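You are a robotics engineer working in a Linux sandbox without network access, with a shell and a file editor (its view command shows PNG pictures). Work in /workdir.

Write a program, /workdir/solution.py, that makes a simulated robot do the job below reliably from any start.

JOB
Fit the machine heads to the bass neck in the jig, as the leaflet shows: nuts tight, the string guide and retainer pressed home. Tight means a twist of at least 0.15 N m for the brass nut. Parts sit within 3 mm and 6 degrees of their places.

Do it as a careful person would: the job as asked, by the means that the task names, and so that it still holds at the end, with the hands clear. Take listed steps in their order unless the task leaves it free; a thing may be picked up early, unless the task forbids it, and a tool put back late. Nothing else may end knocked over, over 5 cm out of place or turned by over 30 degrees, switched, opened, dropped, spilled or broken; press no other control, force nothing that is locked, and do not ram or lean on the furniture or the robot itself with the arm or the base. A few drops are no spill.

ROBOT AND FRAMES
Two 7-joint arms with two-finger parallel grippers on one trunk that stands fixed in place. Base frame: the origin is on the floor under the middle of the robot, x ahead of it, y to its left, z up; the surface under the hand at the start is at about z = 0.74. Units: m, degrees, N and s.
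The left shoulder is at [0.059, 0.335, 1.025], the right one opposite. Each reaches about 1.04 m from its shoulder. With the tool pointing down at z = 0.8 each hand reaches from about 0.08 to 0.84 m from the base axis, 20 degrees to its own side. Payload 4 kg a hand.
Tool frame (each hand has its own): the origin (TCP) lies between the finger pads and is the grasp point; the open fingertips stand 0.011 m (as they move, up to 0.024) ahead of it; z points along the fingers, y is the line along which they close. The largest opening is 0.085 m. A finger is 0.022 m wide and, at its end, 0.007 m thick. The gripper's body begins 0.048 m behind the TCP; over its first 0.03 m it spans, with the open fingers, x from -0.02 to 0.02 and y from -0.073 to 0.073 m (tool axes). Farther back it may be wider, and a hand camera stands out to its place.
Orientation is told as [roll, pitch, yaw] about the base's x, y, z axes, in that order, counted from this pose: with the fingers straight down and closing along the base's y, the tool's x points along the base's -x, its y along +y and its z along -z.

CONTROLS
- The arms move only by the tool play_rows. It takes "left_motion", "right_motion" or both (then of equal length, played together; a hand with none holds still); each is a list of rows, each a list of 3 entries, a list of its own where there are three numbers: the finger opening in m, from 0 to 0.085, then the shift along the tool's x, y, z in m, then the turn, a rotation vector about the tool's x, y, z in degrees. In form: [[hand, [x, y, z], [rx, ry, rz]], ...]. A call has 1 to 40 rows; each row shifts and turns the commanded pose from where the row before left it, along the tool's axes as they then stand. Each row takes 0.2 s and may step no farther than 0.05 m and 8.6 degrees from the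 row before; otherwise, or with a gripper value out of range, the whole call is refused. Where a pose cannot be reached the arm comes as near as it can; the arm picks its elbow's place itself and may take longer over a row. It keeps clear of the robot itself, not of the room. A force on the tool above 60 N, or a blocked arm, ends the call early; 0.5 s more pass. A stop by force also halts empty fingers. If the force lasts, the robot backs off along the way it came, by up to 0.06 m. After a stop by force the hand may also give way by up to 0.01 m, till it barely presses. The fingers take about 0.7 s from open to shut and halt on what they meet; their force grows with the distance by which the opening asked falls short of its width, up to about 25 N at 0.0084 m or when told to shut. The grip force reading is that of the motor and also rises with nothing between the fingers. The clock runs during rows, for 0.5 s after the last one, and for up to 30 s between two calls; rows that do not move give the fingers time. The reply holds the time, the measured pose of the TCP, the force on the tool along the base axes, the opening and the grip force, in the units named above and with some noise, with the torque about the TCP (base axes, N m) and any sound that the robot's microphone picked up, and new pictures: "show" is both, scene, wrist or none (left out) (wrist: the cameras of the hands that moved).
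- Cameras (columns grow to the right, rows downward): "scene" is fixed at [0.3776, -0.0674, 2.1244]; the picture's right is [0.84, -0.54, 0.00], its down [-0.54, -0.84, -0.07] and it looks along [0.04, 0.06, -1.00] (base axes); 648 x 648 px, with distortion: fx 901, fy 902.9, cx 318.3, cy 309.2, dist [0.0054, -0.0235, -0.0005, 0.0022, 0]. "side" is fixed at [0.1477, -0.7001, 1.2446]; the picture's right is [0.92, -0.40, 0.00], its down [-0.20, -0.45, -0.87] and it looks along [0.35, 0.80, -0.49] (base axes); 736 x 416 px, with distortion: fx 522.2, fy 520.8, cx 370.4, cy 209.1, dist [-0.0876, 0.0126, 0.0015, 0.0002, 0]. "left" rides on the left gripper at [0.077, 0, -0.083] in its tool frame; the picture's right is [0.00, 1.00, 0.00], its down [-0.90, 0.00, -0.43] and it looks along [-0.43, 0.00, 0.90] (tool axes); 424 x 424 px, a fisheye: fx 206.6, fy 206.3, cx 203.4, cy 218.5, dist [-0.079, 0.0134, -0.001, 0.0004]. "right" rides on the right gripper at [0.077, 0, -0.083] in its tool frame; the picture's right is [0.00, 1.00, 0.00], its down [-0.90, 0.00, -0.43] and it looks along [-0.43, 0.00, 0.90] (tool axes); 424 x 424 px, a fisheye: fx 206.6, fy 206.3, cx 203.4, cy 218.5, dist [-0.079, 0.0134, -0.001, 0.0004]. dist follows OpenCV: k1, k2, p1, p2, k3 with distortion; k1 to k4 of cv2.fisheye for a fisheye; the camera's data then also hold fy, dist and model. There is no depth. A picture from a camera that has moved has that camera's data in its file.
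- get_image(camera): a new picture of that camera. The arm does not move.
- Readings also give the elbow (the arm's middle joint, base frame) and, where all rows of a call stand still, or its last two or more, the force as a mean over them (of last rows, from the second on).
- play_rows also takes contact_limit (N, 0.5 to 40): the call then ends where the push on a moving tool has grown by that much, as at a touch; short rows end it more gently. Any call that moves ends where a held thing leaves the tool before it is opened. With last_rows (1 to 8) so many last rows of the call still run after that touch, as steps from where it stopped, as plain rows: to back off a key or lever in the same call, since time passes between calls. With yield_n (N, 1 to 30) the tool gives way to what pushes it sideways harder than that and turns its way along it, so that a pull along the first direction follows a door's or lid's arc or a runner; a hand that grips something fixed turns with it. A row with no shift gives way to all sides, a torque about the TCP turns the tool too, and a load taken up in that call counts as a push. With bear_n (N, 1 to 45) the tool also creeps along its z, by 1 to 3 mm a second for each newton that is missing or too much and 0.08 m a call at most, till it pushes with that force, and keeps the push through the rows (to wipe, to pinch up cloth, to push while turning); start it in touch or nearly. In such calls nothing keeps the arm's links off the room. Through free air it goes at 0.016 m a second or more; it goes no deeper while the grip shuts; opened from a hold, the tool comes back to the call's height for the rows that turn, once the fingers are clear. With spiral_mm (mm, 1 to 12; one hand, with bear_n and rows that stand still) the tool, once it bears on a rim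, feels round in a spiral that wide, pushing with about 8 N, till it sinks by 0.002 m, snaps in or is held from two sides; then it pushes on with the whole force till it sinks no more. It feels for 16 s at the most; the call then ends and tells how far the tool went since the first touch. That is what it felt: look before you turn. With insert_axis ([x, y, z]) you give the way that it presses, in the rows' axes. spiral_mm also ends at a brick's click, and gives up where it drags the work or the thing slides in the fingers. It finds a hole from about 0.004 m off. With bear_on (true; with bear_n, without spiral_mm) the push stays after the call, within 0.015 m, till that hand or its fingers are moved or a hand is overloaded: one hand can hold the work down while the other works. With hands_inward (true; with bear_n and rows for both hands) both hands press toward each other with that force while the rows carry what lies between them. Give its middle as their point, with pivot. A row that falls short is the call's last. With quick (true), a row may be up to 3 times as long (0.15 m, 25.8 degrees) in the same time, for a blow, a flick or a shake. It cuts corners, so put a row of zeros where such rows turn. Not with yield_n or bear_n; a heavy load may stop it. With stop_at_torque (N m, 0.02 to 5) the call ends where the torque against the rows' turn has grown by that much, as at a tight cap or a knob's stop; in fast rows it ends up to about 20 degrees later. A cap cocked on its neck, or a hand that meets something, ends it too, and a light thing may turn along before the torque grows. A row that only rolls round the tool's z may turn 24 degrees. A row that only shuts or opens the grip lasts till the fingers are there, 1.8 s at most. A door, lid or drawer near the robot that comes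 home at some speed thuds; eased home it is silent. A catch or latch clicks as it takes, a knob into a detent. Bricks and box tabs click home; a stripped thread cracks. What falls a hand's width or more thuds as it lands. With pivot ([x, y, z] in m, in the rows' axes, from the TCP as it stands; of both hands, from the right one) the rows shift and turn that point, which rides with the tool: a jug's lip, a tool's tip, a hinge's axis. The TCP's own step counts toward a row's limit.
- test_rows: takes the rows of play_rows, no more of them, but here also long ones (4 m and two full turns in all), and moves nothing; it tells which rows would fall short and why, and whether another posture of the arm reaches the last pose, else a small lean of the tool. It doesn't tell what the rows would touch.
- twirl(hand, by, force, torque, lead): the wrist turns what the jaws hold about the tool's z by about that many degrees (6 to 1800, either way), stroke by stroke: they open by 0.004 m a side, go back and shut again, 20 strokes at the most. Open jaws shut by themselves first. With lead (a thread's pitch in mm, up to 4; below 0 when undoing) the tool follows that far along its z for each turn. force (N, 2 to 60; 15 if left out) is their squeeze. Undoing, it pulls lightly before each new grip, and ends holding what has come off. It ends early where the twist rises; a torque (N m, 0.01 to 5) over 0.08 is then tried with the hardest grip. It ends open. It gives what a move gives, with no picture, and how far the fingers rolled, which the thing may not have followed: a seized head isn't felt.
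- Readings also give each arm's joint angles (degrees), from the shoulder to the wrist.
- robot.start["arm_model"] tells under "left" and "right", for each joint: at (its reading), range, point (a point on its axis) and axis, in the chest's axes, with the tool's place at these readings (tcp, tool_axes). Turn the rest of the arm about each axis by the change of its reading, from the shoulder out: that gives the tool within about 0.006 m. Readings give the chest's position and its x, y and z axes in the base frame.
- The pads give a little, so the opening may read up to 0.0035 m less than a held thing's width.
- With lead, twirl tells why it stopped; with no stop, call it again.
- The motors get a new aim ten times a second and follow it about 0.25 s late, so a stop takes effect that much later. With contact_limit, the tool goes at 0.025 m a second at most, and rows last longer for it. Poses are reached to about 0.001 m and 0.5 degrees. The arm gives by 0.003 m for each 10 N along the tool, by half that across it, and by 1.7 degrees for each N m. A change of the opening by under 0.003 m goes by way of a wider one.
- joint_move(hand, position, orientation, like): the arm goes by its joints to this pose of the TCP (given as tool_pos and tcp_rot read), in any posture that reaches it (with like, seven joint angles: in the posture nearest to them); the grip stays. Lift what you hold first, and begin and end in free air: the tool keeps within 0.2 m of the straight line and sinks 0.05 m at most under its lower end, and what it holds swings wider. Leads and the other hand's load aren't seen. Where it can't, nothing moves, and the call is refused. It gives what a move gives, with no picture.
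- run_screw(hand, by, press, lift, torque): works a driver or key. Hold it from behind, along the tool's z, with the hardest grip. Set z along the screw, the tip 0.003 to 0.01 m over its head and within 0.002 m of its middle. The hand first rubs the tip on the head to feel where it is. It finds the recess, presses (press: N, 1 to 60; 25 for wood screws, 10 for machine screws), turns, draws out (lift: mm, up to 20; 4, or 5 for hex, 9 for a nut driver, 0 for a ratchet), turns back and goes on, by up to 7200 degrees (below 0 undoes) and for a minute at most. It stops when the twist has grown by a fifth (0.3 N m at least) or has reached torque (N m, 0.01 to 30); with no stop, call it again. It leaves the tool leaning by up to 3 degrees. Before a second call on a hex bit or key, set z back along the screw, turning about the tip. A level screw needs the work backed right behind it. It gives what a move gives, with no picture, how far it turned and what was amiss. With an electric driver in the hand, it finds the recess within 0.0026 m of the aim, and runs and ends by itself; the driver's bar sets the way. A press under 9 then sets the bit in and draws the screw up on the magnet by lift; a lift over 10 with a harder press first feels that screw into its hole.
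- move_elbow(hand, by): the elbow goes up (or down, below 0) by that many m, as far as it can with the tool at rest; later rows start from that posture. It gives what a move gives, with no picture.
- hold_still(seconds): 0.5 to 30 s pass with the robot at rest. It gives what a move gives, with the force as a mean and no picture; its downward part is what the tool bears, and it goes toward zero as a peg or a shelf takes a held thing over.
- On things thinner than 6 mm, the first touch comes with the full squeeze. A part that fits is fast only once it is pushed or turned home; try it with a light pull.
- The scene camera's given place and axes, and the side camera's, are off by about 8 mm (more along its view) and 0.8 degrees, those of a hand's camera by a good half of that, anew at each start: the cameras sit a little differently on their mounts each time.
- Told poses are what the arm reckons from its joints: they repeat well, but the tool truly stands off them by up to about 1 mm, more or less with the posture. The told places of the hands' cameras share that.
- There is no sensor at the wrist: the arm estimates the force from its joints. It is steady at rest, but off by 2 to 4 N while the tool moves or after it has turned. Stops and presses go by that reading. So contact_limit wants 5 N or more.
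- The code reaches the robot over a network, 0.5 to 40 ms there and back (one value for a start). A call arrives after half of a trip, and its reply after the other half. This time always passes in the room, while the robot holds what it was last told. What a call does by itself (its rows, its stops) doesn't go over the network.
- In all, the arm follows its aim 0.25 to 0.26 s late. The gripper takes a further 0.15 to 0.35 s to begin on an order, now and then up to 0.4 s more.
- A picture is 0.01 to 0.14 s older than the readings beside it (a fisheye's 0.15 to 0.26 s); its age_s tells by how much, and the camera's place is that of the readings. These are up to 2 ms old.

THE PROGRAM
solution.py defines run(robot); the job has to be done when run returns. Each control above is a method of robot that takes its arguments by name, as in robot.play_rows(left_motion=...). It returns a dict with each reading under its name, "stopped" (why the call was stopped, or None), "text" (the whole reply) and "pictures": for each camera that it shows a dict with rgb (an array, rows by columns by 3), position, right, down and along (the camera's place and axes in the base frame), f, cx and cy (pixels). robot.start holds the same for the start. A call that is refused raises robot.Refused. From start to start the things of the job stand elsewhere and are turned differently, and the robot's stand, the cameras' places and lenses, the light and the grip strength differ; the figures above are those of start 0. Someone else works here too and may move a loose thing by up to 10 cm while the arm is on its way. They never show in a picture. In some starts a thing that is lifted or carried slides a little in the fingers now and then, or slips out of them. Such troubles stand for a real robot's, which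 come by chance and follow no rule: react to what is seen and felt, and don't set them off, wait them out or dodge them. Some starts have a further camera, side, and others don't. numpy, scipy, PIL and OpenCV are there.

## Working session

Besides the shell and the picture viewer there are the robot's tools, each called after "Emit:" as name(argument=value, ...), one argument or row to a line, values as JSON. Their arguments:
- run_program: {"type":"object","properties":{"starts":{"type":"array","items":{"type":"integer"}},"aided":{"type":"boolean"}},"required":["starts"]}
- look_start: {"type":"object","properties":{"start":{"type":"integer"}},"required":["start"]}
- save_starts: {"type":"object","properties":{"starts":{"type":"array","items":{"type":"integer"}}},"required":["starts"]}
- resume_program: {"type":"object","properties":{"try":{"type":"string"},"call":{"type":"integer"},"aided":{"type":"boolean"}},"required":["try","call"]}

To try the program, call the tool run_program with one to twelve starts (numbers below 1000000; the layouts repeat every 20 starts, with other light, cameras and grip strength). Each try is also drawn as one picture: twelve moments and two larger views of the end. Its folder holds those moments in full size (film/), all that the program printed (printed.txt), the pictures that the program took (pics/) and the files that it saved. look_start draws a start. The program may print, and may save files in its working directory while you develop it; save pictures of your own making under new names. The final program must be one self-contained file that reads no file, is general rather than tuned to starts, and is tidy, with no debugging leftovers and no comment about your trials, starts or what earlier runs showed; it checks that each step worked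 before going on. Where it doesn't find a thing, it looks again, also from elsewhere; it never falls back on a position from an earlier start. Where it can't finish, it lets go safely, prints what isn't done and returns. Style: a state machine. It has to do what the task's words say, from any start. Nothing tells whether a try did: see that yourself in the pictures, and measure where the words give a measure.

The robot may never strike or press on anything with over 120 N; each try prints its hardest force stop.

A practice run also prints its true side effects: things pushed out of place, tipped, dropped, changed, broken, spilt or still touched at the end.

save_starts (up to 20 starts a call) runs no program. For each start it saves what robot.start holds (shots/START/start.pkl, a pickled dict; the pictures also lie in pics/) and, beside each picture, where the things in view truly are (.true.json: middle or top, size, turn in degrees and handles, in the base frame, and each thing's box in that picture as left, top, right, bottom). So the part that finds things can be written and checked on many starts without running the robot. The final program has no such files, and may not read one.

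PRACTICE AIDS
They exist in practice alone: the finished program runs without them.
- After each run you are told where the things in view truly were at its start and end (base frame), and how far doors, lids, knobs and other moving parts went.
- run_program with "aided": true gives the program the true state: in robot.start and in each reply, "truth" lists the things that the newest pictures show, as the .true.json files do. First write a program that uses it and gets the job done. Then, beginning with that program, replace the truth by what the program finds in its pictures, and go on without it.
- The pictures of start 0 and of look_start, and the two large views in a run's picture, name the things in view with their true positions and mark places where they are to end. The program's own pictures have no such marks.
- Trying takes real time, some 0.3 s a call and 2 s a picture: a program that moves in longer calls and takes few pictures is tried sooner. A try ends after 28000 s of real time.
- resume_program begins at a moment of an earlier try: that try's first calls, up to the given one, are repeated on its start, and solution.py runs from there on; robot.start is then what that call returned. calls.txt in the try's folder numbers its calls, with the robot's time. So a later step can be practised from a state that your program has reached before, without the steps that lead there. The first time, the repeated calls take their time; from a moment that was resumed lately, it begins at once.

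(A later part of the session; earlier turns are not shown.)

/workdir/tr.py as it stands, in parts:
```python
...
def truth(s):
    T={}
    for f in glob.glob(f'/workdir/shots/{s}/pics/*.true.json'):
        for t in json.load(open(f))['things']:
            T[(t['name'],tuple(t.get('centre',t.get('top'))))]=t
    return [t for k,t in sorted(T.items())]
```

```bash
cd /workdir && cat src/50_arm.py dev.py build.sh smoke.py
```

```text
# ---------------------------------------------------------------- the arms

TOOL_AXES = np.diag([-1.0, 1.0, -1.0])
ROWS_PER_CALL = 40
ROW_TURN = 8.2
TRAVEL_HEIGHT = 135.0


class Rig:
    """The robot with its newest readings."""

    def __init__(self, robot):
        self.robot = robot
        self.readings = dict(robot.start)

    def call(self, control, **arguments):
        reply = getattr(self.robot, control)(**arguments)
        self.readings.update(reply)
        return reply

    def fixed_view(self, camera):
        picture = self.call("get_image", camera=camera)["pictures"][camera]
        return View(picture, told_camera_pose(picture))


class Arm:
    """One arm with its gripper and camera. `aim` follows the pose that the robot was last told."""

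    def __init__(self, rig, name):
        self.rig = rig
        self.name = name
        self.side = 1 if name == "left" else -1
        self.offset = np.zeros(3)
        self.aim = self.hand
        self.asked_opening = min(WIDE_OPEN, self.opening)
        start = rig.robot.start
        self.mount = inverse(self.hand) @ told_camera_pose(start["pictures"][name])
        model = start["arm_model"][name]
        chest = frame(np.transpose(start["chest axes"]), np.multiply(start["chest position"], 1000) - BENCH_ORIGIN)
        joints = apply(chest, np.multiply([*model["point"], model["tcp"]], 1000))[[1, 3, 5, 7]]
        self.shoulder = joints[0]
        self.upper_arm, self.forearm, self.wrist_length = np.linalg.norm(np.diff(joints, axis=0), axis=1)

    def reading(self, name):
        return np.asarray(self.rig.readings[f"{self.name}_{name}"], float)

    @property
    def hand(self):
        roll, pitch, yaw = self.reading("tcp_rot")
        return pose(*(self.reading("tool_pos") * 1000 - BENCH_ORIGIN + self.offset), yaw, pitch, roll)

    @property
    def opening(self):
        return float(self.reading("grip_width")) * 1000

    # What the arm can reach

    def posture(self, hand):
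        """For a hand pose, with the elbow up and a little out: the reach left over, the bend of the
        wrist, and how far the last joint is wound from its stop."""
        line = apply(hand, (0, 0, self.wrist_length)) - self.shoulder
        span, way = np.linalg.norm(line), unit(line)
        spare = self.upper_arm + self.forearm - span
        along = min((span ** 2 + self.upper_arm ** 2 - self.forearm ** 2) / (2 * span), self.upper_arm)
        outward = self.side * unit(np.cross((0, 0, 1), way))
        bulge = unit(self.side * np.cross(way, outward) + 0.45 * outward)
        forearm = hand[:3, :3].T @ unit(line - along * way - np.sqrt(self.upper_arm ** 2 - along ** 2) * bulge)
        winding = self.side * -np.degrees(np.arctan2(forearm[1], forearm[0]))
        return spare, np.degrees(np.arccos(-forearm[2])), (winding + 15) % 360 - 15

    def strain(self, hand):
        """How awkward a hand pose is: 0 when easy, infinite when out of reach."""
        spare, bend, winding = self.posture(hand)
        least_winding = np.interp(spare, (20, 100), (15, -10))
        if spare < 6 or spare > 470 or bend > 108 or not least_winding < winding < 335:
            return np.inf
        return max(0, 35 - spare) / 10 + max(0, 30 - winding, winding - 300) / 15

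    # Motion

    def _path(self, start, end, stride):
        """Hand poses from start to end, the last joint going the way round that it can."""
        yaw = wrap(yaw_of(end) - yaw_of(start))
        wound = self.side * (self.posture(end)[2] - self._winding(start))
        if abs(yaw) > 10 or apart(start, end) > 40:
            yaw += 360 * round((wound - yaw) / 360)
        leans = [turn_vector(pose(yaw=-yaw_of(p))[:3, :3] @ p[:3, :3]) for p in (start, end)]
        shift = end[:3, 3] - start[:3, 3]
        angle = np.hypot(yaw, np.linalg.norm(leans[1] - leans[0]))
        count = max(1, int(np.ceil(max(np.linalg.norm(shift) / stride, angle / ROW_TURN))))
        pace = np.ones(count) if count < 3 else np.r_[0.35, 0.65, np.ones(count - 2), 0.65, 0.35]
        return [frame(pose(yaw=yaw_of(start) + share * yaw)[:3, :3] @ turn(leans[0] + share * (leans[1] - leans[0])),
                      start[:3, 3] + share * shift) for share in np.cumsum(pace) / pace.sum()]

    def _winding(self, hand):
        """The winding at a pose; near the present one it is read from the joint."""
        reckoned = self.posture(hand)[2]
        if apart(hand, self.hand) > 20 or abs(wrap(yaw_of(hand) - yaw_of(self.hand))) > 20:
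            return reckoned
        return 180 - self.reading("joint angles")[6]

    def _rows(self, goals, stride):
        rows, here = [], self.aim
        for goal in goals:
            for there in self._path(here, goal, stride):
                step = inverse(here) @ there
                rows.append([self.asked_opening / 1000, (TOOL_AXES @ step[:3, 3] / 1000).tolist(),
                             (TOOL_AXES @ turn_vector(step[:3, :3])).tolist()])
                here = there
        return rows

    def _still_rows(self, count):
        return [[self.asked_opening / 1000, [0.0] * 3, [0.0] * 3] for _ in range(count)]

    def _play(self, rows, **options):
        """Play rows; gives the reason if they were stopped."""
        for first in range(0, len(rows), ROWS_PER_CALL):
            motion = {f"{self.name}_motion": rows[first:first + ROWS_PER_CALL]}
            stopped = self.rig.call("play_rows", **motion, **options)["stopped"]
            if stopped:
                return stopped
        return None

    def move(self, *goals, stride=35.0, opening=None):
        """Go through the goals in free air."""
        if opening is not None:
            self.asked_opening = float(opening)
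        stopped = self._play(self._rows(goals, stride) + self._still_rows(1))
        miss = change_between(goals[-1], self.hand)
        if stopped or np.linalg.norm(miss[:3]) > 5 or np.linalg.norm(miss[3:]) > 2:
            self.aim = self.hand
            raise Setback(f"the {self.name} hand fell short of its goal ({stopped or 'out of reach'})")
        self.aim = nudged(goals[-1], 0.3 * miss)

    def rise(self, height, stride=20.0):
        """Come straight up out of a contact, after which the told pose is only roughly known."""
        stopped = self._play(self._rows([raised(self.aim, height)], stride) + self._still_rows(1))
        self.aim = self.hand
        if stopped:
            raise Setback(f"the {self.name} hand could not rise ({stopped})")

    def travel(self, goal, opening=None, height=TRAVEL_HEIGHT):
        """Go up, over everything on the bench, and down to the goal."""
        over = [at_height(p, height) for p in (self.aim, goal) if p[2, 3] < height - 1]
        self.move(*over, goal, opening=opening)

    def home_in(self, goal, tolerance=0.3):
        """Go to the goal and work off what the friction in the joints leaves."""
        self.move(goal, stride=12)
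        for _ in range(6):
            if apart(goal, self.hand) < tolerance:
                break
            self.aim = nudged(self.aim, 0.3 * change_between(self.aim, self.hand))
            self.move(goal)

    def feel_to(self, goal, limit=6.0, stride=1.5):
        """Go to the goal unless something is touched on the way; gives whether it was."""
        start = self.aim
        if not self._play(self._rows([goal], stride), contact_limit=limit):
            self.aim = goal
            return False
        way = change_between(start, goal)
        self.aim = nudged(start, way * (change_between(start, self.hand)[:3] @ way[:3]) / (way[:3] @ way[:3] + 1e-9))
        return True

    def press(self, force, rows=6, **options):
        """Push along the fingers with a force."""
        self._play(self._still_rows(rows), bear_n=force, **options)
        self.aim = self.hand

    def grip(self, opening):
        self.asked_opening = float(np.clip(opening, 0, WIDE_OPEN))
        self._play(self._still_rows(2))

    def twirl(self, **arguments):
        reply = self.rig.call("twirl", hand=self.name, **arguments)
        self.aim, self.asked_opening = self.hand, min(WIDE_OPEN, self.opening)
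        return reply

    def look(self):
        picture = self.rig.call("get_image", camera=self.name)["pictures"][self.name]
        return View(picture, self.hand @ self.mount, self.hand, self.opening)


"""Development harness: records every call and picture of a run."""
import cv2, pickle, time, os, sys, traceback, numpy as np
np.set_printoptions(precision=2,suppress=True,linewidth=220)
class Rec:
    def __init__(s,robot):
        s.r=robot; s.start=robot.start; s.Refused=robot.Refused; s.last=dict(robot.start); s.f=open('shots.pkl','wb'); s.l=open('log.txt','w',buffering=1); s.n=0; s.np=0
        s.truth=robot.start.get('truth'); s.t0=time.time(); s.arms={}
        s.id=int(os.getcwd().split('start')[-1].split('_')[0])
    def log(s,*a): print(*a,file=s.l)
    def where(s):
        return '/'.join([f.name for f in traceback.extract_stack() if f.filename.endswith('solution.py') and f.name not in('run','call','_play','<lambda>','<module>','<listcomp>')][-4:])
    def __getattr__(s,name):
        fn=getattr(s.r,name)
        def call(**k):
            try: r=fn(**k)
            except s.Refused as e: s.log('REFUSED',name,e); raise
            s.n+=1; s.last.update(r)
            if r.get('truth'): s.truth=r['truth']
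            w=s.where()
            for c,p in r.get('pictures',{}).items():
                p=dict(p); p['cam']=c; p['tag']=w; p['truth']=r.get('truth'); p['call']=s.n
                p['read']={a:b for a,b in s.last.items() if a.startswith(('left_','right_','clock'))}
                if c in s.arms: p['mount']=s.arms[c].mount.copy(); p['offset']=s.arms[c].offset.copy()
                p['rgb']=cv2.imencode('.png',p['rgb'],[cv2.IMWRITE_PNG_COMPRESSION,1])[1]; pickle.dump(p,s.f); s.f.flush(); s.log(f'  #{s.n} PIC {s.np} {c} {w}'); s.np+=1
            if name!='get_image':
                hs=[k['hand']] if 'hand' in k else [h for h in('left','right') if h+'_motion' in k] or ['left','right']
                ex=[l for l in r['text'].split('\n') if not l.startswith(('left_','right_','chest','clock')) and 'joints allow' not in l]
                ex=[l.replace("the force on the tool changed by as much as was asked; the commanded pose now lies on the row's line, as far along as the tool got",'TOUCH') for l in ex]
                o={a:(len(b) if a.endswith('_motion') else b) for a,b in k.items() if a!='hand'}
                for h in hs:
                    g=lambda n:np.array(s.last[f'{h}_{n}'])
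                    s.log(f"  #{s.n} {s.last['clock']:.0f}s {h[0]} {w} {name if name!='play_rows' else ''}{list(o.items()) if len(o)>1 else list(o.values())} p{(g('tool_pos')*1000-[0,0,740]).round(1).tolist()} r{g('tcp_rot').tolist()} F{g('contact_force').tolist()} M{g('moment').tolist()} w{g('grip_width')*1000:.1f}/{g('gripper_force')} q{g('joint angles').round().astype(int).tolist()}",*ex)
            return r
        return call
    def things(s,name): return [t for t in s.truth if name in t['name']]
    def tell(s,name):
        s.log('TRUTH',name,[((np.array(t['centre'])*1000-[0,0,740]).round().astype(int).tolist(),t['yaw'],t['tilt']) for t in s.things(name)])
#!/bin/bash
# build.sh [experiment.py] : core + optional dev tail
cd /workdir; cat src/*.py > core.py; cat core.py $1 > solution.py; python3 -c "import solution" 
"""Bare kinematic mock, for catching slips of the pen before a real run."""
import sys,os,pickle,runpy,numpy as np
from core import *
from tr import truth
class Mock:
    class Refused(Exception): pass
    def __init__(s,k):
        s.start=pickle.load(open(f'/workdir/shots/{k}/start.pkl','rb')); s.start['truth']=truth(k); s.r=dict(s.start); s.r['stopped']=None
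    def play_rows(s,**k):
        for h in('left','right'):
            if h+'_motion' not in k: continue
            ro,pi,ya=s.r[h+'_tcp_rot']; H=pose(*np.multiply(s.r[h+'_tool_pos'],1000),ya,pi,ro)
            for w,d,t in k[h+'_motion']:
                assert np.linalg.norm(d)<=.05 and np.linalg.norm(t)<=(24 if abs(t[0])+abs(t[1])<1e-6 else 8.6) and 0<=w<=.085
                H=H@frame(turn(TOOL_AXES@t),TOOL_AXES@d*1000); s.r['clock']+=.2
            s.r['clock']+=.5; s.r[h+'_tool_pos']=list(H[:3,3]/1000); s.r[h+'_tcp_rot']=list(Rotation.from_matrix(H[:3,:3]).as_euler('xyz',degrees=True)); s.r[h+'_grip_width']=w
            s.r[h+'_joint angles']=[0]*6+[180-Arm(Rig(s),h).posture(raised(H,-740))[2]]
        return {**s.r,'pictures':{}}
    def get_image(s,camera): return {**s.r,'pictures':{camera:s.start['pictures'][camera]}}
if __name__=='__main__':
  for k in map(int,sys.argv[1:]):
    d=f'/tmp/mock_start{k}'; os.makedirs(d,exist_ok=True); os.chdir(d); m=Mock(k)
    runpy.run_path('/workdir/solution.py')['run'](m); print(k,'ok',m.r['clock'],[l[:60] for l in open('log.txt') if l.startswith(('SKIP','SETB'))])
```

```bash
cd /workdir && ls ex runs | head -80 && cat ex/common.py && cat off.py t3.py t4.py two.sh ed.py tr.py sh.py
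```

```text
ex:
common.py
e10.py
e11.py
e12.py
e13.py
e5.py
e6.py
e7.py
e8.py
t.py

runs:
002_start0
003_start0
004_start20
004_start4
004_start6
004_start7
005_start0
005_start20
005_start40
006_start20
007_start20
008_start20
009_start20
010_start20
011_start20
012_start20
014_start104
014_start105
014_start107
014_start110
014_start111
014_start113
014_start115
014_start117
014_start118
014_start119

import sys; sys.path.insert(0,'/workdir')
from dev import Rec
def setup(robot):
    R=Rec(robot); rig=Rig(R)
    if 'arm_model' not in robot.start or not robot.start.get('pictures',{}).get('left') or not robot.start.get('pictures',{}).get('right'):
        import pickle
        s0=pickle.load(open('/workdir/shots/%d/start.pkl'%(R.id%20),'rb'))
        R.log('resume keys',list(robot.start))
        pics={c:robot.get_image(camera=c)['pictures'][c] for c in('left','right')}
        R.start={**s0,**robot.start,'pictures':pics}; rig=Rig(R)
    L,Rr=Arm(rig,'left'),Arm(rig,'right'); R.arms={'left':L,'right':Rr}
    return R,rig,L,Rr
def tp(t,z=0): return pose(t['centre'][0]*1000,t['centre'][1]*1000,z,t['yaw'])
JIG=pose(485.0,133.6,0,-90)
def best(arm,*options):
    return min(options,key=lambda o:sum(arm.strain(p) for p in o))
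import os; os.environ['OPENBLAS_NUM_THREADS']='1'
from core import *
import pickle,time
from sh import load, rundir
from mont import mont
np.set_printoptions(precision=2,suppress=True,linewidth=220)
RUNS=[104,105,107,110,111,113,115,117,118,119]
def mkview(p,mount=None,offset=None):
    c=p['cam']
    r=p['read']; ro,pi,ya=r[c+'_tcp_rot']; H=pose(*(np.array(r[c+'_tool_pos'])*1000-BENCH_ORIGIN),ya,pi,ro); w=r[c+'_grip_width']*1000
    if mount is None: mount=p.get('mount',inverse(H)@told_camera_pose(p))
    H[:3,3]+=p.get('offset',0) if offset is None else offset
    v=View(p,H,mount,w)
    v.p=p; v.tag=p['tag']; v.cam=c; v.mount=mount; return v
def bgr(im): return np.clip(im[...,::-1],0,255).astype(np.uint8).copy()
def label(im,t): cv2.putText(im,str(t),(2,12),0,0.42,(0,255,255),1); return im
def ortho(v,P,x,y,res,z,grid=20):
    X,Y=np.meshgrid(np.arange(x[0],x[1],res),np.arange(y[1],y[0],-res))
    im=bgr(sample(v.rgb,v.project(apply(P,np.stack([X,Y,0*X+z],-1))),cv2.INTER_CUBIC))
    for a in range(int(np.ceil(x[0]/grid))*grid,int(x[1]),grid):
        c=int((a-x[0])/res); cv2.putText(im,str(a),(c-8,10),0,0.3,(255,255,0))
        for b in range(int(np.ceil(y[0]/grid))*grid,int(y[1]),grid): cv2.circle(im,(c,int((y[1]-b)/res)),1,(255,255,0),-1)
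    return im
def over(v,shape,P,size=240,half=None,at=None,gain=1.3,text='',img=None,draw=True):
    idx,ol,_=shape.edges_seen_from(apply(inverse(P),v.eye)); u=v.project(apply(P,shape.points[idx]))
    c=(u.min(0)+u.max(0))/2 if at is None else v.project(apply(P,at))
    h=half or (u.max(0)-u.min(0)).max()/2*1.25+6; k=size/(2*h)
    M=np.array([[-k,0,size/2+k*c[0]],[0,-k,size/2+k*c[1]]])
    im=bgr(cv2.warpAffine((v.rgb if img is None else img).astype(np.float32),M,(size,size),flags=cv2.INTER_CUBIC)*gain)
    if draw:
        for q,o in zip(u@M[:,:2].T+M[:,2],ol): cv2.circle(im,tuple(np.round(q).astype(int)),1 if k>7 else 0,(0,255,0) if o else (255,255,0),-1)
    return label(im,text)
def tpose(t): return pose(*(np.array(t['centre'])*1000-BENCH_ORIGIN),t.get('yaw',0))
def six(P): return np.r_[P[:3,3],Rotation.from_matrix(P[:3,:3]).as_euler('xyz',degrees=True)]
def views(s):
    C=pickle.load(open('/workdir/v/cal.pkl','rb'))[s]
    return [mkview(p,C[p['cam']][1]) for p in load('14_%d'%s)],C['left'][0]
def truth_of(v,name): return [t for t in v.p['truth'] if name in t['name']]
from off import *
import sys
NAMES={HEAD:'machine',WASHER:'washer',NUT:'nut',GUIDE:'guide',RETAINER:'retainer'}
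def cen(K,P): return apply(P,(22,0,29.7) if K is HEAD else (0,0,10) if K is RETAINER else K.shape.middle)
def build(s,verbose=False):
    V,J=views(s); vs=[v for v in V if v.tag in('survey','calib','over')]; B=Bench(); B.things.append(Thing(JIG,J))
    for K,fl in((LEAFLET,(0,)),(BOARD,(0,)),(NECK,(0,22))): B.things.append(Thing(K,B.find_large(K,V[:3],fl).place))
    B.things.append(Thing(CRADLE,pose(*B.one(NECK).place[:2,3],0,yaw_of(B.one(NECK).place))))
    [v.leave_out(B.one(LEAFLET)) for v in vs]; B.chart(vs); T={tuple(t['centre']):t for v in vs for t in v.p['truth']}
    for K,n in((HEAD,4),(WASHER,4),(NUT,4),(GUIDE,1),(RETAINER,1)):
        t0=time.time(); F=B.find_small(K,vs,n+verbose); o=[]
        for f in F:
            t=min([t for t in T.values() if NAMES[K] in t['name']],key=lambda t:np.linalg.norm(tpose(t)[:3,3]-cen(K,f.place))); e=np.linalg.norm(tpose(t)[:3,3]-cen(K,f.place))
            o.append('%.2f'%f.score+('' if e<2 and abs(tilt_of(f.place)-t['tilt'])<5 else '(e%.0f t%.0f/%d)'%(e,tilt_of(f.place),t['tilt'])))
        if verbose: print(' ',NAMES[K][:4],*o,'%.0fs'%(time.time()-t0),end='')
        B.things+=[Thing(K,f.place) for f in F[:n]]
    B.chart(vs); return B,V
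if __name__=='__main__':
    for s in map(int,sys.argv[1:]): print(s,end=''); build(s,True); print()
from t3 import *
ims=[]
for s in map(int,sys.argv[1:]):
    print(s,end=''); B,V=build(s,True); print('\n    close',end='')
    for tag in dict.fromkeys(v.tag for v in V if len(v.tag.split())==3):
        vs=[v for v in V if v.tag==tag]; K=[k for k in NAMES if tag.split()[0] in k.name][0]; xy=np.array(tag.split()[1:],float)
        t=min(truth_of(vs[-1],NAMES[K]),key=lambda t:np.linalg.norm(tpose(t)[:2,3]-xy)); c=tpose(t)[:3,3]+(3,-2,0)
        if len(vs)<2: continue
        f=locate(K,vs,c,12,B.floors(K,c,20),[x for x in B.near(c,60) if x.kind is not K]); e=cen(K,f.place)-tpose(t)[:3,3]
        print(' %s %.2f/%.2f'%(tag[0],f.contrast,f.match)+('' if np.linalg.norm(e)<1.5 and abs(tilt_of(f.place)-t['tilt'])<4 else '(e%s t%.0f/%d)'%(e.round().astype(int),tilt_of(f.place),t['tilt'])),end='')
        if K is NUT and t['tilt']: ims+=[over(v,K.shape,f.place,180,text='%d %d/%d'%(s,tilt_of(f.place),t['tilt'])) for v in vs]
    print()
pickle.dump(ims,open('/tmp/ims%s.pkl'%sys.argv[1],'wb'))
(python3 $1 104 105 107 111 > /tmp/a.txt 2>&1 &  python3 $1 113 115 117 118 119 > /tmp/b.txt 2>&1; wait); cat /tmp/a.txt /tmp/b.txt
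python3 -c "
from off import *
mont(pickle.load(open('/tmp/ims104.pkl','rb'))+pickle.load(open('/tmp/ims113.pkl','rb')),'v/a.png',8,1)"
import glob
def sub(f,a,b,n=1):
    f=glob.glob('/workdir/src/%s*'%f)[0] if len(f)==2 else f
    s=open(f).read(); assert a in s,(f,a); assert n==0 or s.count(a)==n,(f,a,s.count(a)); open(f,'w').write(s.replace(a,b))
def between(f,a,b,new):
    f=glob.glob('/workdir/src/%s*'%f)[0] if len(f)==2 else f
    s=open(f).read(); i=s.index(a); j=s.index(b,i+1) if b else len(s); open(f,'w').write(s[:i]+new+s[j:])
import json,pickle,glob
def truth(s):
    T={}
    for f in glob.glob(f'/workdir/shots/{s}/pics/*.true.json'):
        for t in json.load(open(f))['things']:
            T[(t['name'],tuple(t.get('centre',t.get('top'))))]=t
    return [t for k,t in sorted(T.items())]
import sys,pickle,cv2,glob,os
from mont import mont
def rundir(run):
    run=str(run)
    if '_' in run: a,b=run.split('_'); return f'/workdir/runs/{int(a):03d}_start{b}'
    return sorted(glob.glob(f'/workdir/runs/{int(run):03d}_*'))[0]
def load(run):
    f=open(rundir(run)+'/shots.pkl','rb'); out=[]
    while True:
        try: o=pickle.load(f)
        except EOFError: return out
        if isinstance(o,dict) and 'rgb' in o and o['rgb'].ndim<3: o['rgb']=cv2.imdecode(o['rgb'],1)
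        out+=o if isinstance(o,list) else [o]
if __name__=='__main__':
    S=load(sys.argv[1]); cols=int(sys.argv[2]); sc=float(sys.argv[3])
    idx=eval(sys.argv[4]) if len(sys.argv)>4 else range(len(S))
    ims=[]
    for i in idx:
        if i>=len(S): break
        im=S[i]['rgb'][:,:,::-1]
        if S[i]['model']=='fisheye': im=im[::-1,::-1]
        im=im.copy(); cv2.putText(im,f"{i} {S[i].get('tag','')}",(2,12),0,0.4,(0,255,255),1); ims.append(im)
    mont(ims,sys.argv[5] if len(sys.argv)>5 else '/workdir/v/a.png',cols,sc)
```

```bash
cd /workdir && cat j2.py; python3 -c "
from tr import truth
for t in truth(0): print(t)
"
```

```text
from ba import *
from j1 import *
cases=[];keys=[];OUT=Shape(jigshape(g0)[:2],spacing=3)
for s in RUNS:
    V=[mkview(p) for p in load('14_%d'%s)]; P,m=rough(V)
    for cam in('right','left'):
        vs=[v for v in V if v.cam==cam and v.tag=='calib']
        def mk(vs,P): return lambda c:[v.camera@inverse(v.hand@nudged(v.mount,c[3:]))@nudged(P,np.r_[c[:2],0,0,0,c[2]]) for v in vs]
        sp=[15,15,3,4,4,7,.5,.5,.5]
        c,q=fit_edges(OUT,vs,mk(vs,P),sp,(20,14,10,6,4,3,2))
        vs=[v for v in V if v.cam==cam and np.linalg.norm(v.eye-P[:3,3])<270 and v.sees(P[None,:3,3])[0] and v.tag not in('held','lost')]
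        cases.append((vs,mk(vs,P),sp,c)); keys.append((s,cam,P))
g,cs=shape_ba(lambda g:Shape(jigshape(g),spacing=3),g0,names,cases,(4,3,2,2,1.5,1.5,1.5),gs=np.where(np.array(names)=='top',.01,3))
out={}
for (s,cam,P),c,case in zip(keys,cs,cases):
    Q=nudged(P,np.r_[c[:2],0,0,0,c[2]]); M=nudged(case[0][0].mount,c[3:]); out.setdefault(s,{})[cam]=(Q,M); print(s,cam[0],len(case[0]),six(Q)[[0,1,5]],c[3:])
pickle.dump(out,open('v/cal.pkl','wb'))
J=Shape(jigshape(g),spacing=3); ims=[]
for k in(0,13):
    vs=cases[k][0]; ps=cases[k][1](cs[k]); o=np.argsort([np.linalg.norm(v.eye-ps[0][:3,3]) for v in vs])[:2]
    ims+=[over(vs[i],J,ps[i],480,70,(0,0,12),1) for i in o]
mont(ims[:3],'v/a.png',3,1)
{'name': 'bass neck', 'centre': [0.348, -0.079, 0.774], 'size': [0.498, 0.084, 0.025], 'yaw': -88.0, 'tilt': 0, 'foot_top_z': [0.762, 0.787], 'box': [-6, 59, 178, 158]}
{'name': 'black string retainer', 'centre': [0.426, -0.067, 0.75], 'size': [0.017, 0.017, 0.02], 'yaw': 38.0, 'tilt': 0, 'foot_top_z': [0.74, 0.76], 'box': [60, 141, 70, 152]}
{'name': 'brass nut', 'centre': [0.277, 0.015, 0.744], 'size': [0.021, 0.024, 0.008], 'yaw': 16.0, 'tilt': 0, 'foot_top_z': [0.74, 0.748], 'box': [91, 62, 107, 78]}
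{'name': 'brass nut', 'centre': [0.433, 0.037, 0.744], 'size': [0.021, 0.024, 0.008], 'yaw': -41.0, 'tilt': 0, 'foot_top_z': [0.74, 0.748], 'box': [102, 134, 115, 148]}
{'name': 'brass nut', 'centre': [0.434, -0.176, 0.744], 'size': [0.021, 0.024, 0.008], 'yaw': -39.0, 'tilt': 0, 'foot_top_z': [0.74, 0.748], 'box': [33, 152, 42, 165]}
{'name': 'brass nut', 'centre': [0.482, -0.306, 0.744], 'size': [0.021, 0.024, 0.008], 'yaw': -165.0, 'tilt': 0, 'foot_top_z': [0.74, 0.748], 'box': [12, 177, 19, 188]}
{'name': 'cork neck cradle', 'centre': [0.348, -0.078, 0.751], 'size': [0.33, 0.06, 0.022], 'yaw': -88.0, 'tilt': 0, 'foot_top_z': [0.74, 0.762], 'box': [17, 77, 126, 146]}
{'name': 'machine head', 'centre': [0.328, 0.317, 0.77], 'size': [0.029, 0.072, 0.06], 'yaw': -69.0, 'tilt': 0, 'foot_top_z': [0.74, 0.799], 'box': [248, 61, 284, 104]}
{'name': 'machine head', 'centre': [0.408, 0.398, 0.77], 'size': [0.029, 0.072, 0.06], 'yaw': -63.0, 'tilt': 0, 'foot_top_z': [0.74, 0.799], 'box': [290, 106, 326, 152]}
{'name': 'machine head', 'centre': [0.572, 0.298, 0.77], 'size': [0.029, 0.072, 0.06], 'yaw': 4.0, 'tilt': 0, 'foot_top_z': [0.74, 0.799], 'box': [231, 201, 271, 224]}
{'name': 'machine head', 'centre': [0.595, 0.132, 0.77], 'size': [0.029, 0.072, 0.06], 'yaw': -21.0, 'tilt': 0, 'foot_top_z': [0.74, 0.799], 'box': [143, 209, 181, 240]}
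{'name': 'washer', 'centre': [0.606, -0.182, 0.758], 'size': [0.025, 0.024, 0.002], 'yaw': -90.0, 'tilt': 0, 'foot_top_z': [0.757, 0.759], 'box': [43, 222, 50, 231]}
{'name': 'washer', 'centre': [0.606, -0.128, 0.758], 'size': [0.025, 0.024, 0.002], 'yaw': -90.0, 'tilt': 0, 'foot_top_z': [0.757, 0.759], 'box': [56, 222, 64, 232]}
{'name': 'washer', 'centre': [0.606, -0.074, 0.758], 'size': [0.025, 0.024, 0.002], 'yaw': -90.0, 'tilt': 0, 'foot_top_z': [0.757, 0.759], 'box': [71, 222, 80, 233]}
{'name': 'washer', 'centre': [0.606, -0.02, 0.758], 'size': [0.025, 0.024, 0.002], 'yaw': -90.0, 'tilt': 0, 'foot_top_z': [0.757, 0.759], 'box': [89, 222, 99, 233]}
{'name': 'white string guide', 'centre': [0.584, 0.042, 0.745], 'size': [0.005, 0.044, 0.01], 'yaw': 131.0, 'tilt': 0, 'foot_top_z': [0.74, 0.75], 'box': [110, 207, 128, 225]}
```

View /workdir/start0/pics/000_side.png

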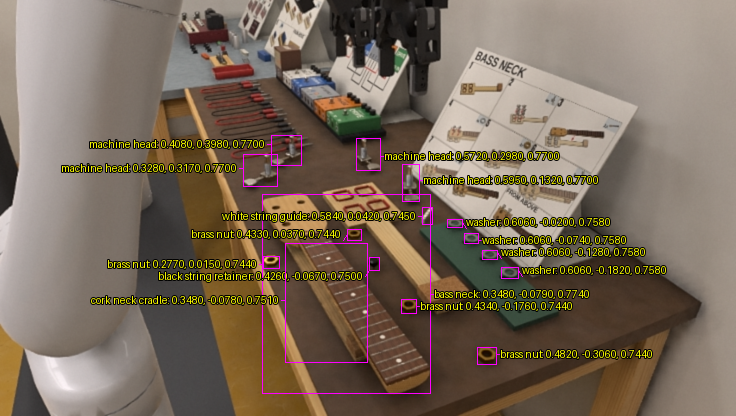

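```bash
cd /workdir && for f in e5 e6 e7 e10 e11 e12; do echo "#### $f"; cat ex/$f.py; done
```

```text
#### e5
def run(robot):
    R,rig,L,Rr=setup(robot)
    from tr import truth
    import os; cwd=os.getcwd(); os.chdir('/workdir'); T=truth(0); os.chdir(cwd)
    Rr.travel(pose(400,-420,250,-30))
    heads=[tp(t)@pose(yaw=-90)@pose(-22) for t in T if 'machine' in t['name']]
    seats=[JIG@pose(a,b,12,90*np.sign(b)) for a,b in((32,-24),(-32,-24),(-32,24),(32,24))]
    for yaw,z in((0,110),(90,90),(180,110),(270,90)):
        L.travel(pose(485,133,z,yaw)@pose(50)); L.look()
    for h,s in zip(heads,seats):
        L.travel(pose(h[0,3],h[1,3],130,60)@pose(40)); L.look()
        t=min(R.things('machine'),key=lambda t:apart(tp(t),h)); h=tp(t)@pose(yaw=-90)@pose(-22)
        z=6.5+23.8 if R.id!=40 else 22+24
        a,b=best(L,*[(h@pose(z=z,yaw=y),s@pose(z=z,yaw=y)) for y in(0,180)])
        L.travel(raised(a,70),opening=44); L.look()
        L.move(raised(a,12)); L.home_in(a); L.look(); L.grip(0); L.look()
        L.move(raised(a,30)); L.look()
        L.travel(raised(b,25),height=115); L.home_in(raised(b,9)); L.look()
        R.log('touch',L.feel_to(raised(b,-3)),change_between(b,L.hand)); L.look()
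        L.grip(40); L.move(raised(b,75)); L.look(); R.tell('machine')
    for yaw,z in((0,110),(90,110),(180,110),(270,110)):
        L.travel(pose(485,133,z,yaw)@pose(50),opening=85); L.look()
#### e6
def run(robot):
    R,rig,L,Rr=setup(robot)
    N=pose(343.4,99.6,22,-88.35)
    L.travel(JIG@pose(-60,0,110,0,-35),opening=85); L.look()
    g=pose(175,0,4+21)
    a,b=best(Rr,*[(N@g@pose(yaw=y),JIG@pose(z=26)@g@pose(yaw=y)) for y in(0,180)])
    R.log('strain',[(Rr.posture(N@g@pose(yaw=y)),Rr.posture(JIG@pose(z=26)@g@pose(yaw=y))) for y in (0,180)])
    Rr.travel(raised(a,70),opening=72); Rr.look()
    Rr.move(raised(a,12)); Rr.home_in(a); Rr.look(); rig.call('hold_still',seconds=0.6); Rr.grip(0); Rr.look()
    Rr.move(raised(a,8),stride=4); rig.call('hold_still',seconds=0.6); Rr.look(); R.tell('bass neck')
    Rr.move(at_height(a,b[2,3]+62),raised(b,62),stride=15); Rr.look(); L.look(); R.tell('bass neck')
    Rr.home_in(raised(b,52)); Rr.look(); L.look(); R.tell('bass neck')
    R.log('touch',Rr.feel_to(raised(b,30),limit=6,stride=2.5),change_between(b,Rr.hand)); Rr.look(); L.look(); R.tell('bass neck')
    R.log('touch',Rr.feel_to(raised(b,-3),limit=8,stride=2.5),change_between(b,Rr.hand)); Rr.look(); L.look(); R.tell('bass neck'); R.tell('machine')
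    if Rr.hand[2,3]-b[2,3]>4:
        for d in ((1.5,0),(0,1.5),(-1.5,0),(0,-1.5),(0,0)):
            Rr.move(at_height(b,Rr.aim[2,3])@pose(*d),stride=1)
            R.log('touch',Rr.feel_to(raised(b,-3)@pose(*d),limit=8,stride=2.5),change_between(b,Rr.hand)); L.look(); R.tell('bass neck')
            if Rr.hand[2,3]-b[2,3]<4: break
    Rr.grip(72); Rr.move(raised(b,90)); Rr.look(); L.look(); R.tell('bass neck'); R.tell('machine')
#### e7
def run(robot):
    R,rig,L,Rr=setup(robot)
    L.travel(JIG@pose(-130,0,90,0,-55),opening=85); L.look()
    posts=[JIG@pose(a,b,44) for a,b in((32,-24),(-32,-24),(-32,24),(32,24))]
    A=Rr
    for k,p in enumerate(posts):
        a=pose(606,-20-54*k,15.5+24,0); b=pose(p[0,3],p[1,3],44+24,0 if k%2 else 30)
        A.travel(raised(a,60),opening=36); A.look()
        A.move(raised(a,10)); A.home_in(a); A.look(); A.grip(15); A.look()
        A.move(raised(a,20)); A.look(); R.tell('washer')
        A.travel(raised(b,45),height=115); A.look(); A.home_in(raised(b,30)); A.look(); L.look(); R.tell('washer')
        R.log('touch',A.feel_to(raised(b,-2),stride=2.5),change_between(b,A.hand)); A.look(); L.look()
        A.grip(34); A.move(raised(b,50)); A.look(); R.tell('washer')
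    nuts=[(433,37,-41),(277,15,16),(482,-306,-165),(434,-176,-39)]
    for k,(p,n) in enumerate(zip(posts[:2],nuts)):
        a,=best(A,*[(pose(n[0],n[1],1.5+24.1,n[2]+y),) for y in sorted(range(-180,180,60),key=lambda y:abs(wrap(n[2]+y+20)))])
        b=pose(p[0,3],p[1,3],46+25.6,-30)
        A.travel(raised(a,60),opening=34); A.look()
        A.move(raised(a,10)); A.home_in(a); A.look(); A.grip(11); A.look()
        A.move(raised(a,20)); A.look(); R.tell('nut')
        A.travel(raised(b,45),height=120); A.look(); A.home_in(raised(b,29)); A.look(); L.look(); R.tell('nut')
        R.log('touch',A.feel_to(raised(b,-2),stride=2.5),change_between(b,A.hand)); A.look(); L.look(); R.tell('nut')
        for i in range(6):
            r=A.twirl(by=360,force=15,torque=0.25,lead=2); A.look(); L.look(); R.tell('nut')
            if r['stopped']: break
        A.move(raised(A.aim,50)); A.look(); R.tell('nut')
#### e10
def roll(A,deg,step=24,**o):
    n=int(np.ceil(abs(deg)/step))
    return A._play([[A.asked_opening/1000,[0,0,o.get('lead',0)*deg/n/360/1000],[0,0,deg/n]] for _ in range(n)],**{k:v for k,v in o.items() if k!='lead'})
def run(robot):
    R,rig,L,Rr=setup(robot); A=Rr
    def nut(): t=min(R.things('nut'),key=lambda t:apart(tp(t),A.hand)); R.log('NUT',t['centre'],t['foot_top_z'],t['yaw'],t['tilt']); return t
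    A.look(); t=nut()
    A.grip(33); A.move(pose(461.4,101.7,75.5,t['yaw']+30+60))
    z=75.5
    for i in range(9):
        A.grip(11); roll(A,12,6,lead=1)
        s=roll(A,288,24 if i<5 else 12,lead=1,stop_at_torque=0.15); A.look(); nut()
        if s and i>=4: break
        z-=300/360; A.aim=A.hand; A.grip(33)
        w=180-A.reading('joint angles')[6]
        roll(A,-(w-10)//60*60 if s else -300); A.aim=A.hand; A.move(pose(461.4,101.7,z,yaw_of(A.hand)))
    for i in range(14):
        roll(A,5,2.5); A.look(); nut()
    A.grip(33); A.look(); nut(); L.look()
#### e11
def roll(A,deg,step=24,still=0,**o):
    n=int(np.ceil(abs(deg)/step))
    return A._play([[A.asked_opening/1000,[0,0,o.get('lead',0)*deg/n/360/1000],[0,0,deg/n]] for _ in range(n)]+A._still_rows(still),**{k:v for k,v in o.items() if k!='lead'})
def run(robot):
    R,rig,L,Rr=setup(robot); A=Rr
    def nut(): return min(R.things('nut'),key=lambda t:apart(tp(t),A.hand))
    A.move(pose(461.2,101.4,69.3,60))
    bias=[]
    for i in range(22): roll(A,7,3.5,3); bias.append((A.reading('moment')[2],wrap(yaw_of(A.hand)-60+7*(i+1))))
    roll(A,-154); A.grip(0)
    for i in range(22):
        roll(A,7,3.5,3); m=A.reading('moment')[2]; A.look(); R.log('STEP',7*(i+1),'nut',nut()['yaw'],'M %.2f bias %.2f diff %.2f lag %.1f/%.1f w %.1f'%(m,bias[i][0],m-bias[i][0],wrap(yaw_of(A.hand)-60+7*(i+1)),bias[i][1],A.opening))
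    A.grip(33); A.aim=A.hand
    A.move(pose(461.2,101.4,69.3,wrap(nut()['yaw']+30,60)))
    A.twirl(by=180,force=25,torque=0.25); A.look(); R.log('STEP twirl',nut())
    A.move(raised(A.aim,60))
    J=pose(485.4,133.6,27,-90)
    a=pose(584,43,3.5+23.9,131-90); b=J@pose(98.5,0,20+3.5+23.9,0)@pose(yaw=90)
    A.travel(raised(a,60),opening=24); A.look(); A.move(raised(a,10)); A.home_in(a); A.look(); A.grip(0); A.look()
    A.move(raised(a,20)); A.look(); R.tell('guide')
    A.travel(raised(b,30),height=110); A.look(); A.home_in(raised(b,8)); A.look(); R.tell('guide')
    R.log('touch',A.feel_to(raised(b,-4)),change_between(b,A.hand)); A.look(); R.tell('guide')
    A.press(15); A.look(); R.tell('guide')
    A.grip(16); A.move(raised(b,25)); A.look(); R.tell('guide')
    A.grip(0); R.log('touch',A.feel_to(raised(b,0)),change_between(b,A.hand)); A.press(25); A.look(); R.tell('guide'); A.press(40); A.look(); R.tell('guide'); A.move(raised(b,50),opening=40); A.look()
    a=pose(426,-67,12+24.2,0); b=J@pose(70,0,16+24.2,90)
    A.travel(raised(a,60),opening=30); A.look(); A.move(raised(a,10)); A.home_in(a); A.look(); A.grip(8); A.look()
    A.move(raised(a,20)); A.look(); R.tell('retainer')
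    A.travel(raised(b,30),height=110); A.look(); A.home_in(raised(b,15)); A.look(); R.tell('retainer')
    R.log('touch',A.feel_to(raised(b,-2)),change_between(b,A.hand)); A.look(); R.tell('retainer')
    A.press(15); A.look(); R.tell('retainer')
    A.grip(26); A.move(raised(b,25)); A.look(); R.tell('retainer')
    A.grip(0); R.log('touch',A.feel_to(raised(b,0)),change_between(b,A.hand)); A.press(25); A.look(); R.tell('retainer'); A.press(40); A.look(); R.tell('retainer'); A.move(raised(b,50),opening=40); A.look(); R.tell('neck')
#### e12
def roll(A,deg,step=24,still=0,**o):
    n=int(np.ceil(abs(deg)/step))
    return A._play([[A.asked_opening/1000,[0,0,o.get('lead',0)*deg/n/360/1000],[0,0,deg/n]] for _ in range(n)]+A._still_rows(still),**{k:v for k,v in o.items() if k!='lead'})
def run(robot):
    R,rig,L,Rr=setup(robot); A=Rr
    def nut(): return min(R.things('nut'),key=lambda t:apart(tp(t),A.hand))
    def tell(n): A.look(); R.log('T',n,[(t['centre'],t['foot_top_z'],t['tilt']) for t in R.things(n)+R.things('bass')])
    J=pose(485.4,133.6,27,-90)
    b=J@pose(98.5,0,20+3.5+23.9,0)@pose(yaw=90)
    A.rise(30); rig.call('move_elbow',hand='right',by=0.3); A.aim=A.hand; A.move(raised(b,15)); tell('guide')
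    A.grip(0); R.log('touch',A.feel_to(raised(b,0)),change_between(b,A.hand)); tell('guide')
    for f in (8,14,22,35): A.press(f); tell('guide')
    A.rise(50); A.grip(40); tell('guide')
    a=pose(426,-67,12+24.2,0); b=J@pose(70,0,16+24.2,90)
    A.travel(raised(a,60),opening=30); A.look(); A.move(raised(a,10)); A.home_in(a); A.look(); A.grip(8); A.look()
    A.move(raised(a,20)); tell('retainer')
    A.travel(raised(b,30),height=110); A.look(); A.home_in(raised(b,15)); tell('retainer')
    R.log('touch',A.feel_to(raised(b,-2)),change_between(b,A.hand)); tell('retainer')
    A.grip(26); A.rise(25); tell('retainer')
    A.grip(0); R.log('touch',A.feel_to(raised(b,0)),change_between(b,A.hand)); tell('retainer')
    for f in (8,14,22,35): A.press(f); tell('retainer')
    A.rise(60); A.grip(33); tell('retainer')
    A.travel(pose(461.2,101.4,69.3,-62+30-60))
    for name,z,step,o in(('low',68.2,2.5,{}),('high',70.5,2.5,{}),('fast',69.3,12,{}),('bear',68.6,2.5,dict(bear_n=8)),('mid',69.3,2.5,{})):
        A.look(); A.move(pose(461.2,101.4,68.4,wrap(nut()['yaw']+30,60)-150)); A.grip(0); roll(A,-100,5); A.look(); y0=nut()['yaw']; A.aim=A.hand; A.grip(33)
        A.move(pose(461.2,101.4,z,wrap(y0+30,60)-60)); A.grip(0); ys=[]
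        for i in range(4): roll(A,40,step,**o); A.look(); ys.append((nut()['yaw'],round(A.opening,1)))
        R.log('STEP',name,y0,ys); A.grip(33); A.aim=A.hand; A.rise(12)
```

```bash
cd /workdir && cat ex/e13.py; cut -c1-260 runs/010_start20/log.txt | tail -42
```

```text
def vp(t,h,yaw,pitch=0,ahead=0): return pose(*t,yaw,pitch)@pose(77-ahead,0,h-83)
def run(robot):
    R,rig,L,Rr=setup(robot)
    import pickle; from tr import truth
    T=truth(R.id%20); jx,jy=pickle.load(open('/workdir/v/jigs.pkl','rb'))[R.id%20]
    def shot(A,H,tag,**k):
        if not np.isfinite(A.strain(H)): R.log('SKIP',tag,A.posture(H)); return
        try: A.travel(H,**k)
        except Setback as e: R.log('SETBACK',e)
        R.where=lambda:tag; A.look(); del R.where
    def ease(A,x,y): return np.degrees(np.arctan2(y-A.shoulder[1],x-A.shoulder[0]))+A.side*45
    def close(A,t):
        c=np.array(t['centre'])*1000-BENCH_ORIGIN; y=ease(A,*c[:2]); tag=t['name'].split()[-1]+' %d %d'%(c[0],c[1])
        if c[0]>jx+70: y=A.side*(20 if A.side<0 else 10)+min(0,y-A.side*45)*(A.side<0)+max(0,y-A.side*45)*(A.side>0)
        shot(A,pose(c[0],c[1],112,y)@pose(0),tag,opening=40,height=112); shot(A,pose(c[0],c[1],112,y,-12*(c[0]>jx+100))@pose(65 if c[0]<jx+100 else 40),tag,height=112)
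    L.move(at_height(L.aim,310),pose(400,450,280,60))
    Rr.move(at_height(Rr.aim,310))
    for y in(-300,-100,90): shot(Rr,pose(480,y,310,-10,-8),'over')
    for A in(Rr,L):
        s=A.side
        for x,y in((310,330),(470,330),(jx+170,330),(jx+170,110),(470,110),(310,110)):
            shot(A,vp((x,s*y,0),250,s*20 if y>200 else 0,-25 if x>500 else -8),'survey')
        for k,(yaw,h) in enumerate(((0,190),(90,165),(170,200))): shot(A,vp((jx,jy,12),h+15,s*yaw,0,25),'calib',height=0)
        for t in T:
            if any(n in t['name'] for n in('nut','guide','retainer','machine')) and (t['centre'][1]>0.0)==(s>0): close(A,t)
        if s<0:
            close(A,[t for t in T if t['name']=='washer'][1])
            N=tp([t for t in T if 'bass' in t['name']][0])
            shot(A,N@pose(-100,0,135),'neck',opening=72); shot(A,N@pose(10,0,115),'neck',height=0)
            A.travel(pose(400,-450,280,-60))
    A=L
    for t in sorted([t for t in T if 'machine' in t['name']],key=lambda t:t['centre'][0])[:3]:
        h=tp(t)@pose(yaw=-90)@pose(-22)
        try:
            a,=best(A,*[(h@pose(z=28.5,yaw=y),) for y in(0,180)])
            shot(A,raised(a,80),'pre',opening=44,height=112)
            t=min(R.things('machine'),key=lambda t:apart(tp(t),h)); h2=tp(t)@pose(yaw=-90)@pose(-22)
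            if apart(h,h2)>3: R.log('MOVED',apart(h,h2)); continue
            A.move(raised(a,14))
            if A.feel_to(a,stride=4): A.rise(80); continue
            A.grip(19)
            for i,H in enumerate((a,raised(a,25),raised(a,90),nudged(a,np.array([50,60,90,0,0,0])),raised(a,20))):
                if i: A.move(*([raised(a,90)] if i==4 else []),H)
                if i in(0,1,4):
                    R.where=lambda:'held'; A.look(); del R.where
                    t=min(R.things('machine'),key=lambda t:apart(tp(t),A.hand)); R.log('INHAND',i,apply(inverse(A.hand),np.array(t['centre'])*1000-BENCH_ORIGIN).round(1),t['tilt'],A.opening)
            A.feel_to(raised(a,-2),stride=4); A.grip(44); A.rise(80)
        except Setback as e:
            R.log('SETBACK',e); A.grip(50); shot(A,at_height(A.aim,140)@pose(40),'lost'); shot(A,at_height(A.aim,120)@pose(-40),'lost'); R.tell('machine')
  #67 PIC 11 right look
NUT [0.461, 0.101, 0.788] [0.784, 0.792] -62.0 0
  #68 434s r roll [2] p[460.7, 101.1, 68.5] r[-0.2, -0.4, 19.3] F[-2.2, -0.9, 0.7] M[0.25, -0.22, 0.12] w21.5/22.6 q[19, 71, -72, 71, 66, 80, 114]
  #69 PIC 12 right look
NUT [0.461, 0.101, 0.788] [0.784, 0.792] -67.0 0
  #70 435s r roll [2] p[460.7, 101.1, 68.5] r[-0.2, -0.4, 14.3] F[-0.5, 0.1, 1.5] M[0.12, 0.13, 0.04] w21.5/22.3 q[19, 71, -71, 71, 66, 80, 109]
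  #71 PIC 13 right look
NUT [0.461, 0.101, 0.788] [0.784, 0.792] -72.0 0
  #72 436s r roll [2] p[460.7, 101.1, 68.4] r[-0.2, -0.4, 9.2] F[-2.2, 0.1, 0.9] M[0.14, -0.12, 0.14] w21.5/22.5 q[19, 71, -71, 71, 66, 80, 104]
  #73 PIC 14 right look
NUT [0.461, 0.101, 0.788] [0.784, 0.792] -77.0 0
  #74 436s r roll [2] p[460.7, 101.2, 68.4] r[-0.1, -0.4, 4.5] F[-0.1, 1.0, 1.3] M[0.02, 0.23, 0.13] w21.5/22.6 q[20, 70, -70, 71, 65, 79, 99]
  #75 PIC 15 right look
NUT [0.461, 0.101, 0.788] [0.784, 0.792] -82.0 0
  #76 437s r roll [2] p[460.5, 101.1, 68.4] r[-0.2, -0.3, -0.4] F[-3.7, -2.0, 1.1] M[0.21, 0.02, 0.22] w22.1/22.9 q[20, 70, -70, 71, 64, 79, 95]
  #77 PIC 16 right look
NUT [0.461, 0.101, 0.788] [0.784, 0.792] -84.0 0
  #78 438s r roll [2] p[460.9, 101.1, 68.3] r[-0.1, -0.5, -5.6] F[-2.1, 0.6, 0.6] M[0.16, 0.01, 0.11] w22.8/22.8 q[20, 69, -69, 71, 64, 78, 90]
  #79 PIC 17 right look
NUT [0.461, 0.101, 0.788] [0.784, 0.792] -84.0 0
  #80 439s r roll [2] p[460.6, 101.2, 68.3] r[0.0, -0.5, -10.5] F[-1.9, 0.4, 1.8] M[0.1, 0.07, 0.0] w23.1/23.0 q[20, 69, -68, 71, 63, 78, 85]
  #81 PIC 18 right look
NUT [0.461, 0.101, 0.788] [0.784, 0.792] -85.0 0
  #82 440s r roll [2] p[460.8, 101.3, 68.3] r[-0.2, -0.4, -15.6] F[-2.8, -1.5, 1.7] M[0.24, 0.07, -0.1] w24.1/22.7 q[20, 69, -68, 71, 63, 78, 80]
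  #83 PIC 19 right look
NUT [0.461, 0.101, 0.788] [0.784, 0.792] -85.0 0
  #84 441s r roll [2] p[460.8, 101.3, 68.2] r[0.0, -0.6, -20.9] F[-2.9, 0.5, 4.3] M[-0.12, 0.06, -0.14] w24.1/22.8 q[20, 69, -67, 72, 62, 77, 75]
  #85 PIC 20 right look
NUT [0.461, 0.101, 0.788] [0.784, 0.792] -86.0 0
  #86 442s r roll [2] p[460.8, 101.3, 68.0] r[0.0, -0.6, -25.8] F[-2.7, 0.3, 4.3] M[0.15, 0.08, -0.21] w24.1/22.8 q[20, 68, -66, 71, 62, 77, 70]
  #87 PIC 21 right look
NUT [0.461, 0.101, 0.788] [0.784, 0.792] -86.0 0
  #88 443s r roll [2] p[460.7, 101.5, 67.9] r[0.0, -0.5, -30.9] F[-3.2, 1.1, 2.1] M[0.14, -0.05, -0.2] w24.1/22.8 q[21, 68, -65, 71, 61, 76, 66]
  #89 PIC 22 right look
NUT [0.461, 0.101, 0.788] [0.784, 0.792] -86.0 0
  #90 444s r roll [2] p[461.0, 101.1, 68.3] r[0.2, -0.5, -36.2] F[-3.8, 1.0, 2.4] M[0.13, 0.01, -0.28] w23.8/22.5 q[21, 67, -64, 71, 60, 75, 61]
  #91 PIC 23 right look
NUT [0.461, 0.101, 0.788] [0.784, 0.792] -86.0 0
  #92 445s r grip [2] p[461.0, 101.1, 68.3] r[0.2, -0.5, -36.2] F[-3.6, 0.8, 2.4] M[0.09, 0.0, -0.28] w32.7/0.1 q[21, 67, -64, 71, 60, 75, 61]
  #93 PIC 24 right look
NUT [0.461, 0.101, 0.788] [0.784, 0.792] -86.0 0
  #94 PIC 25 left look
```

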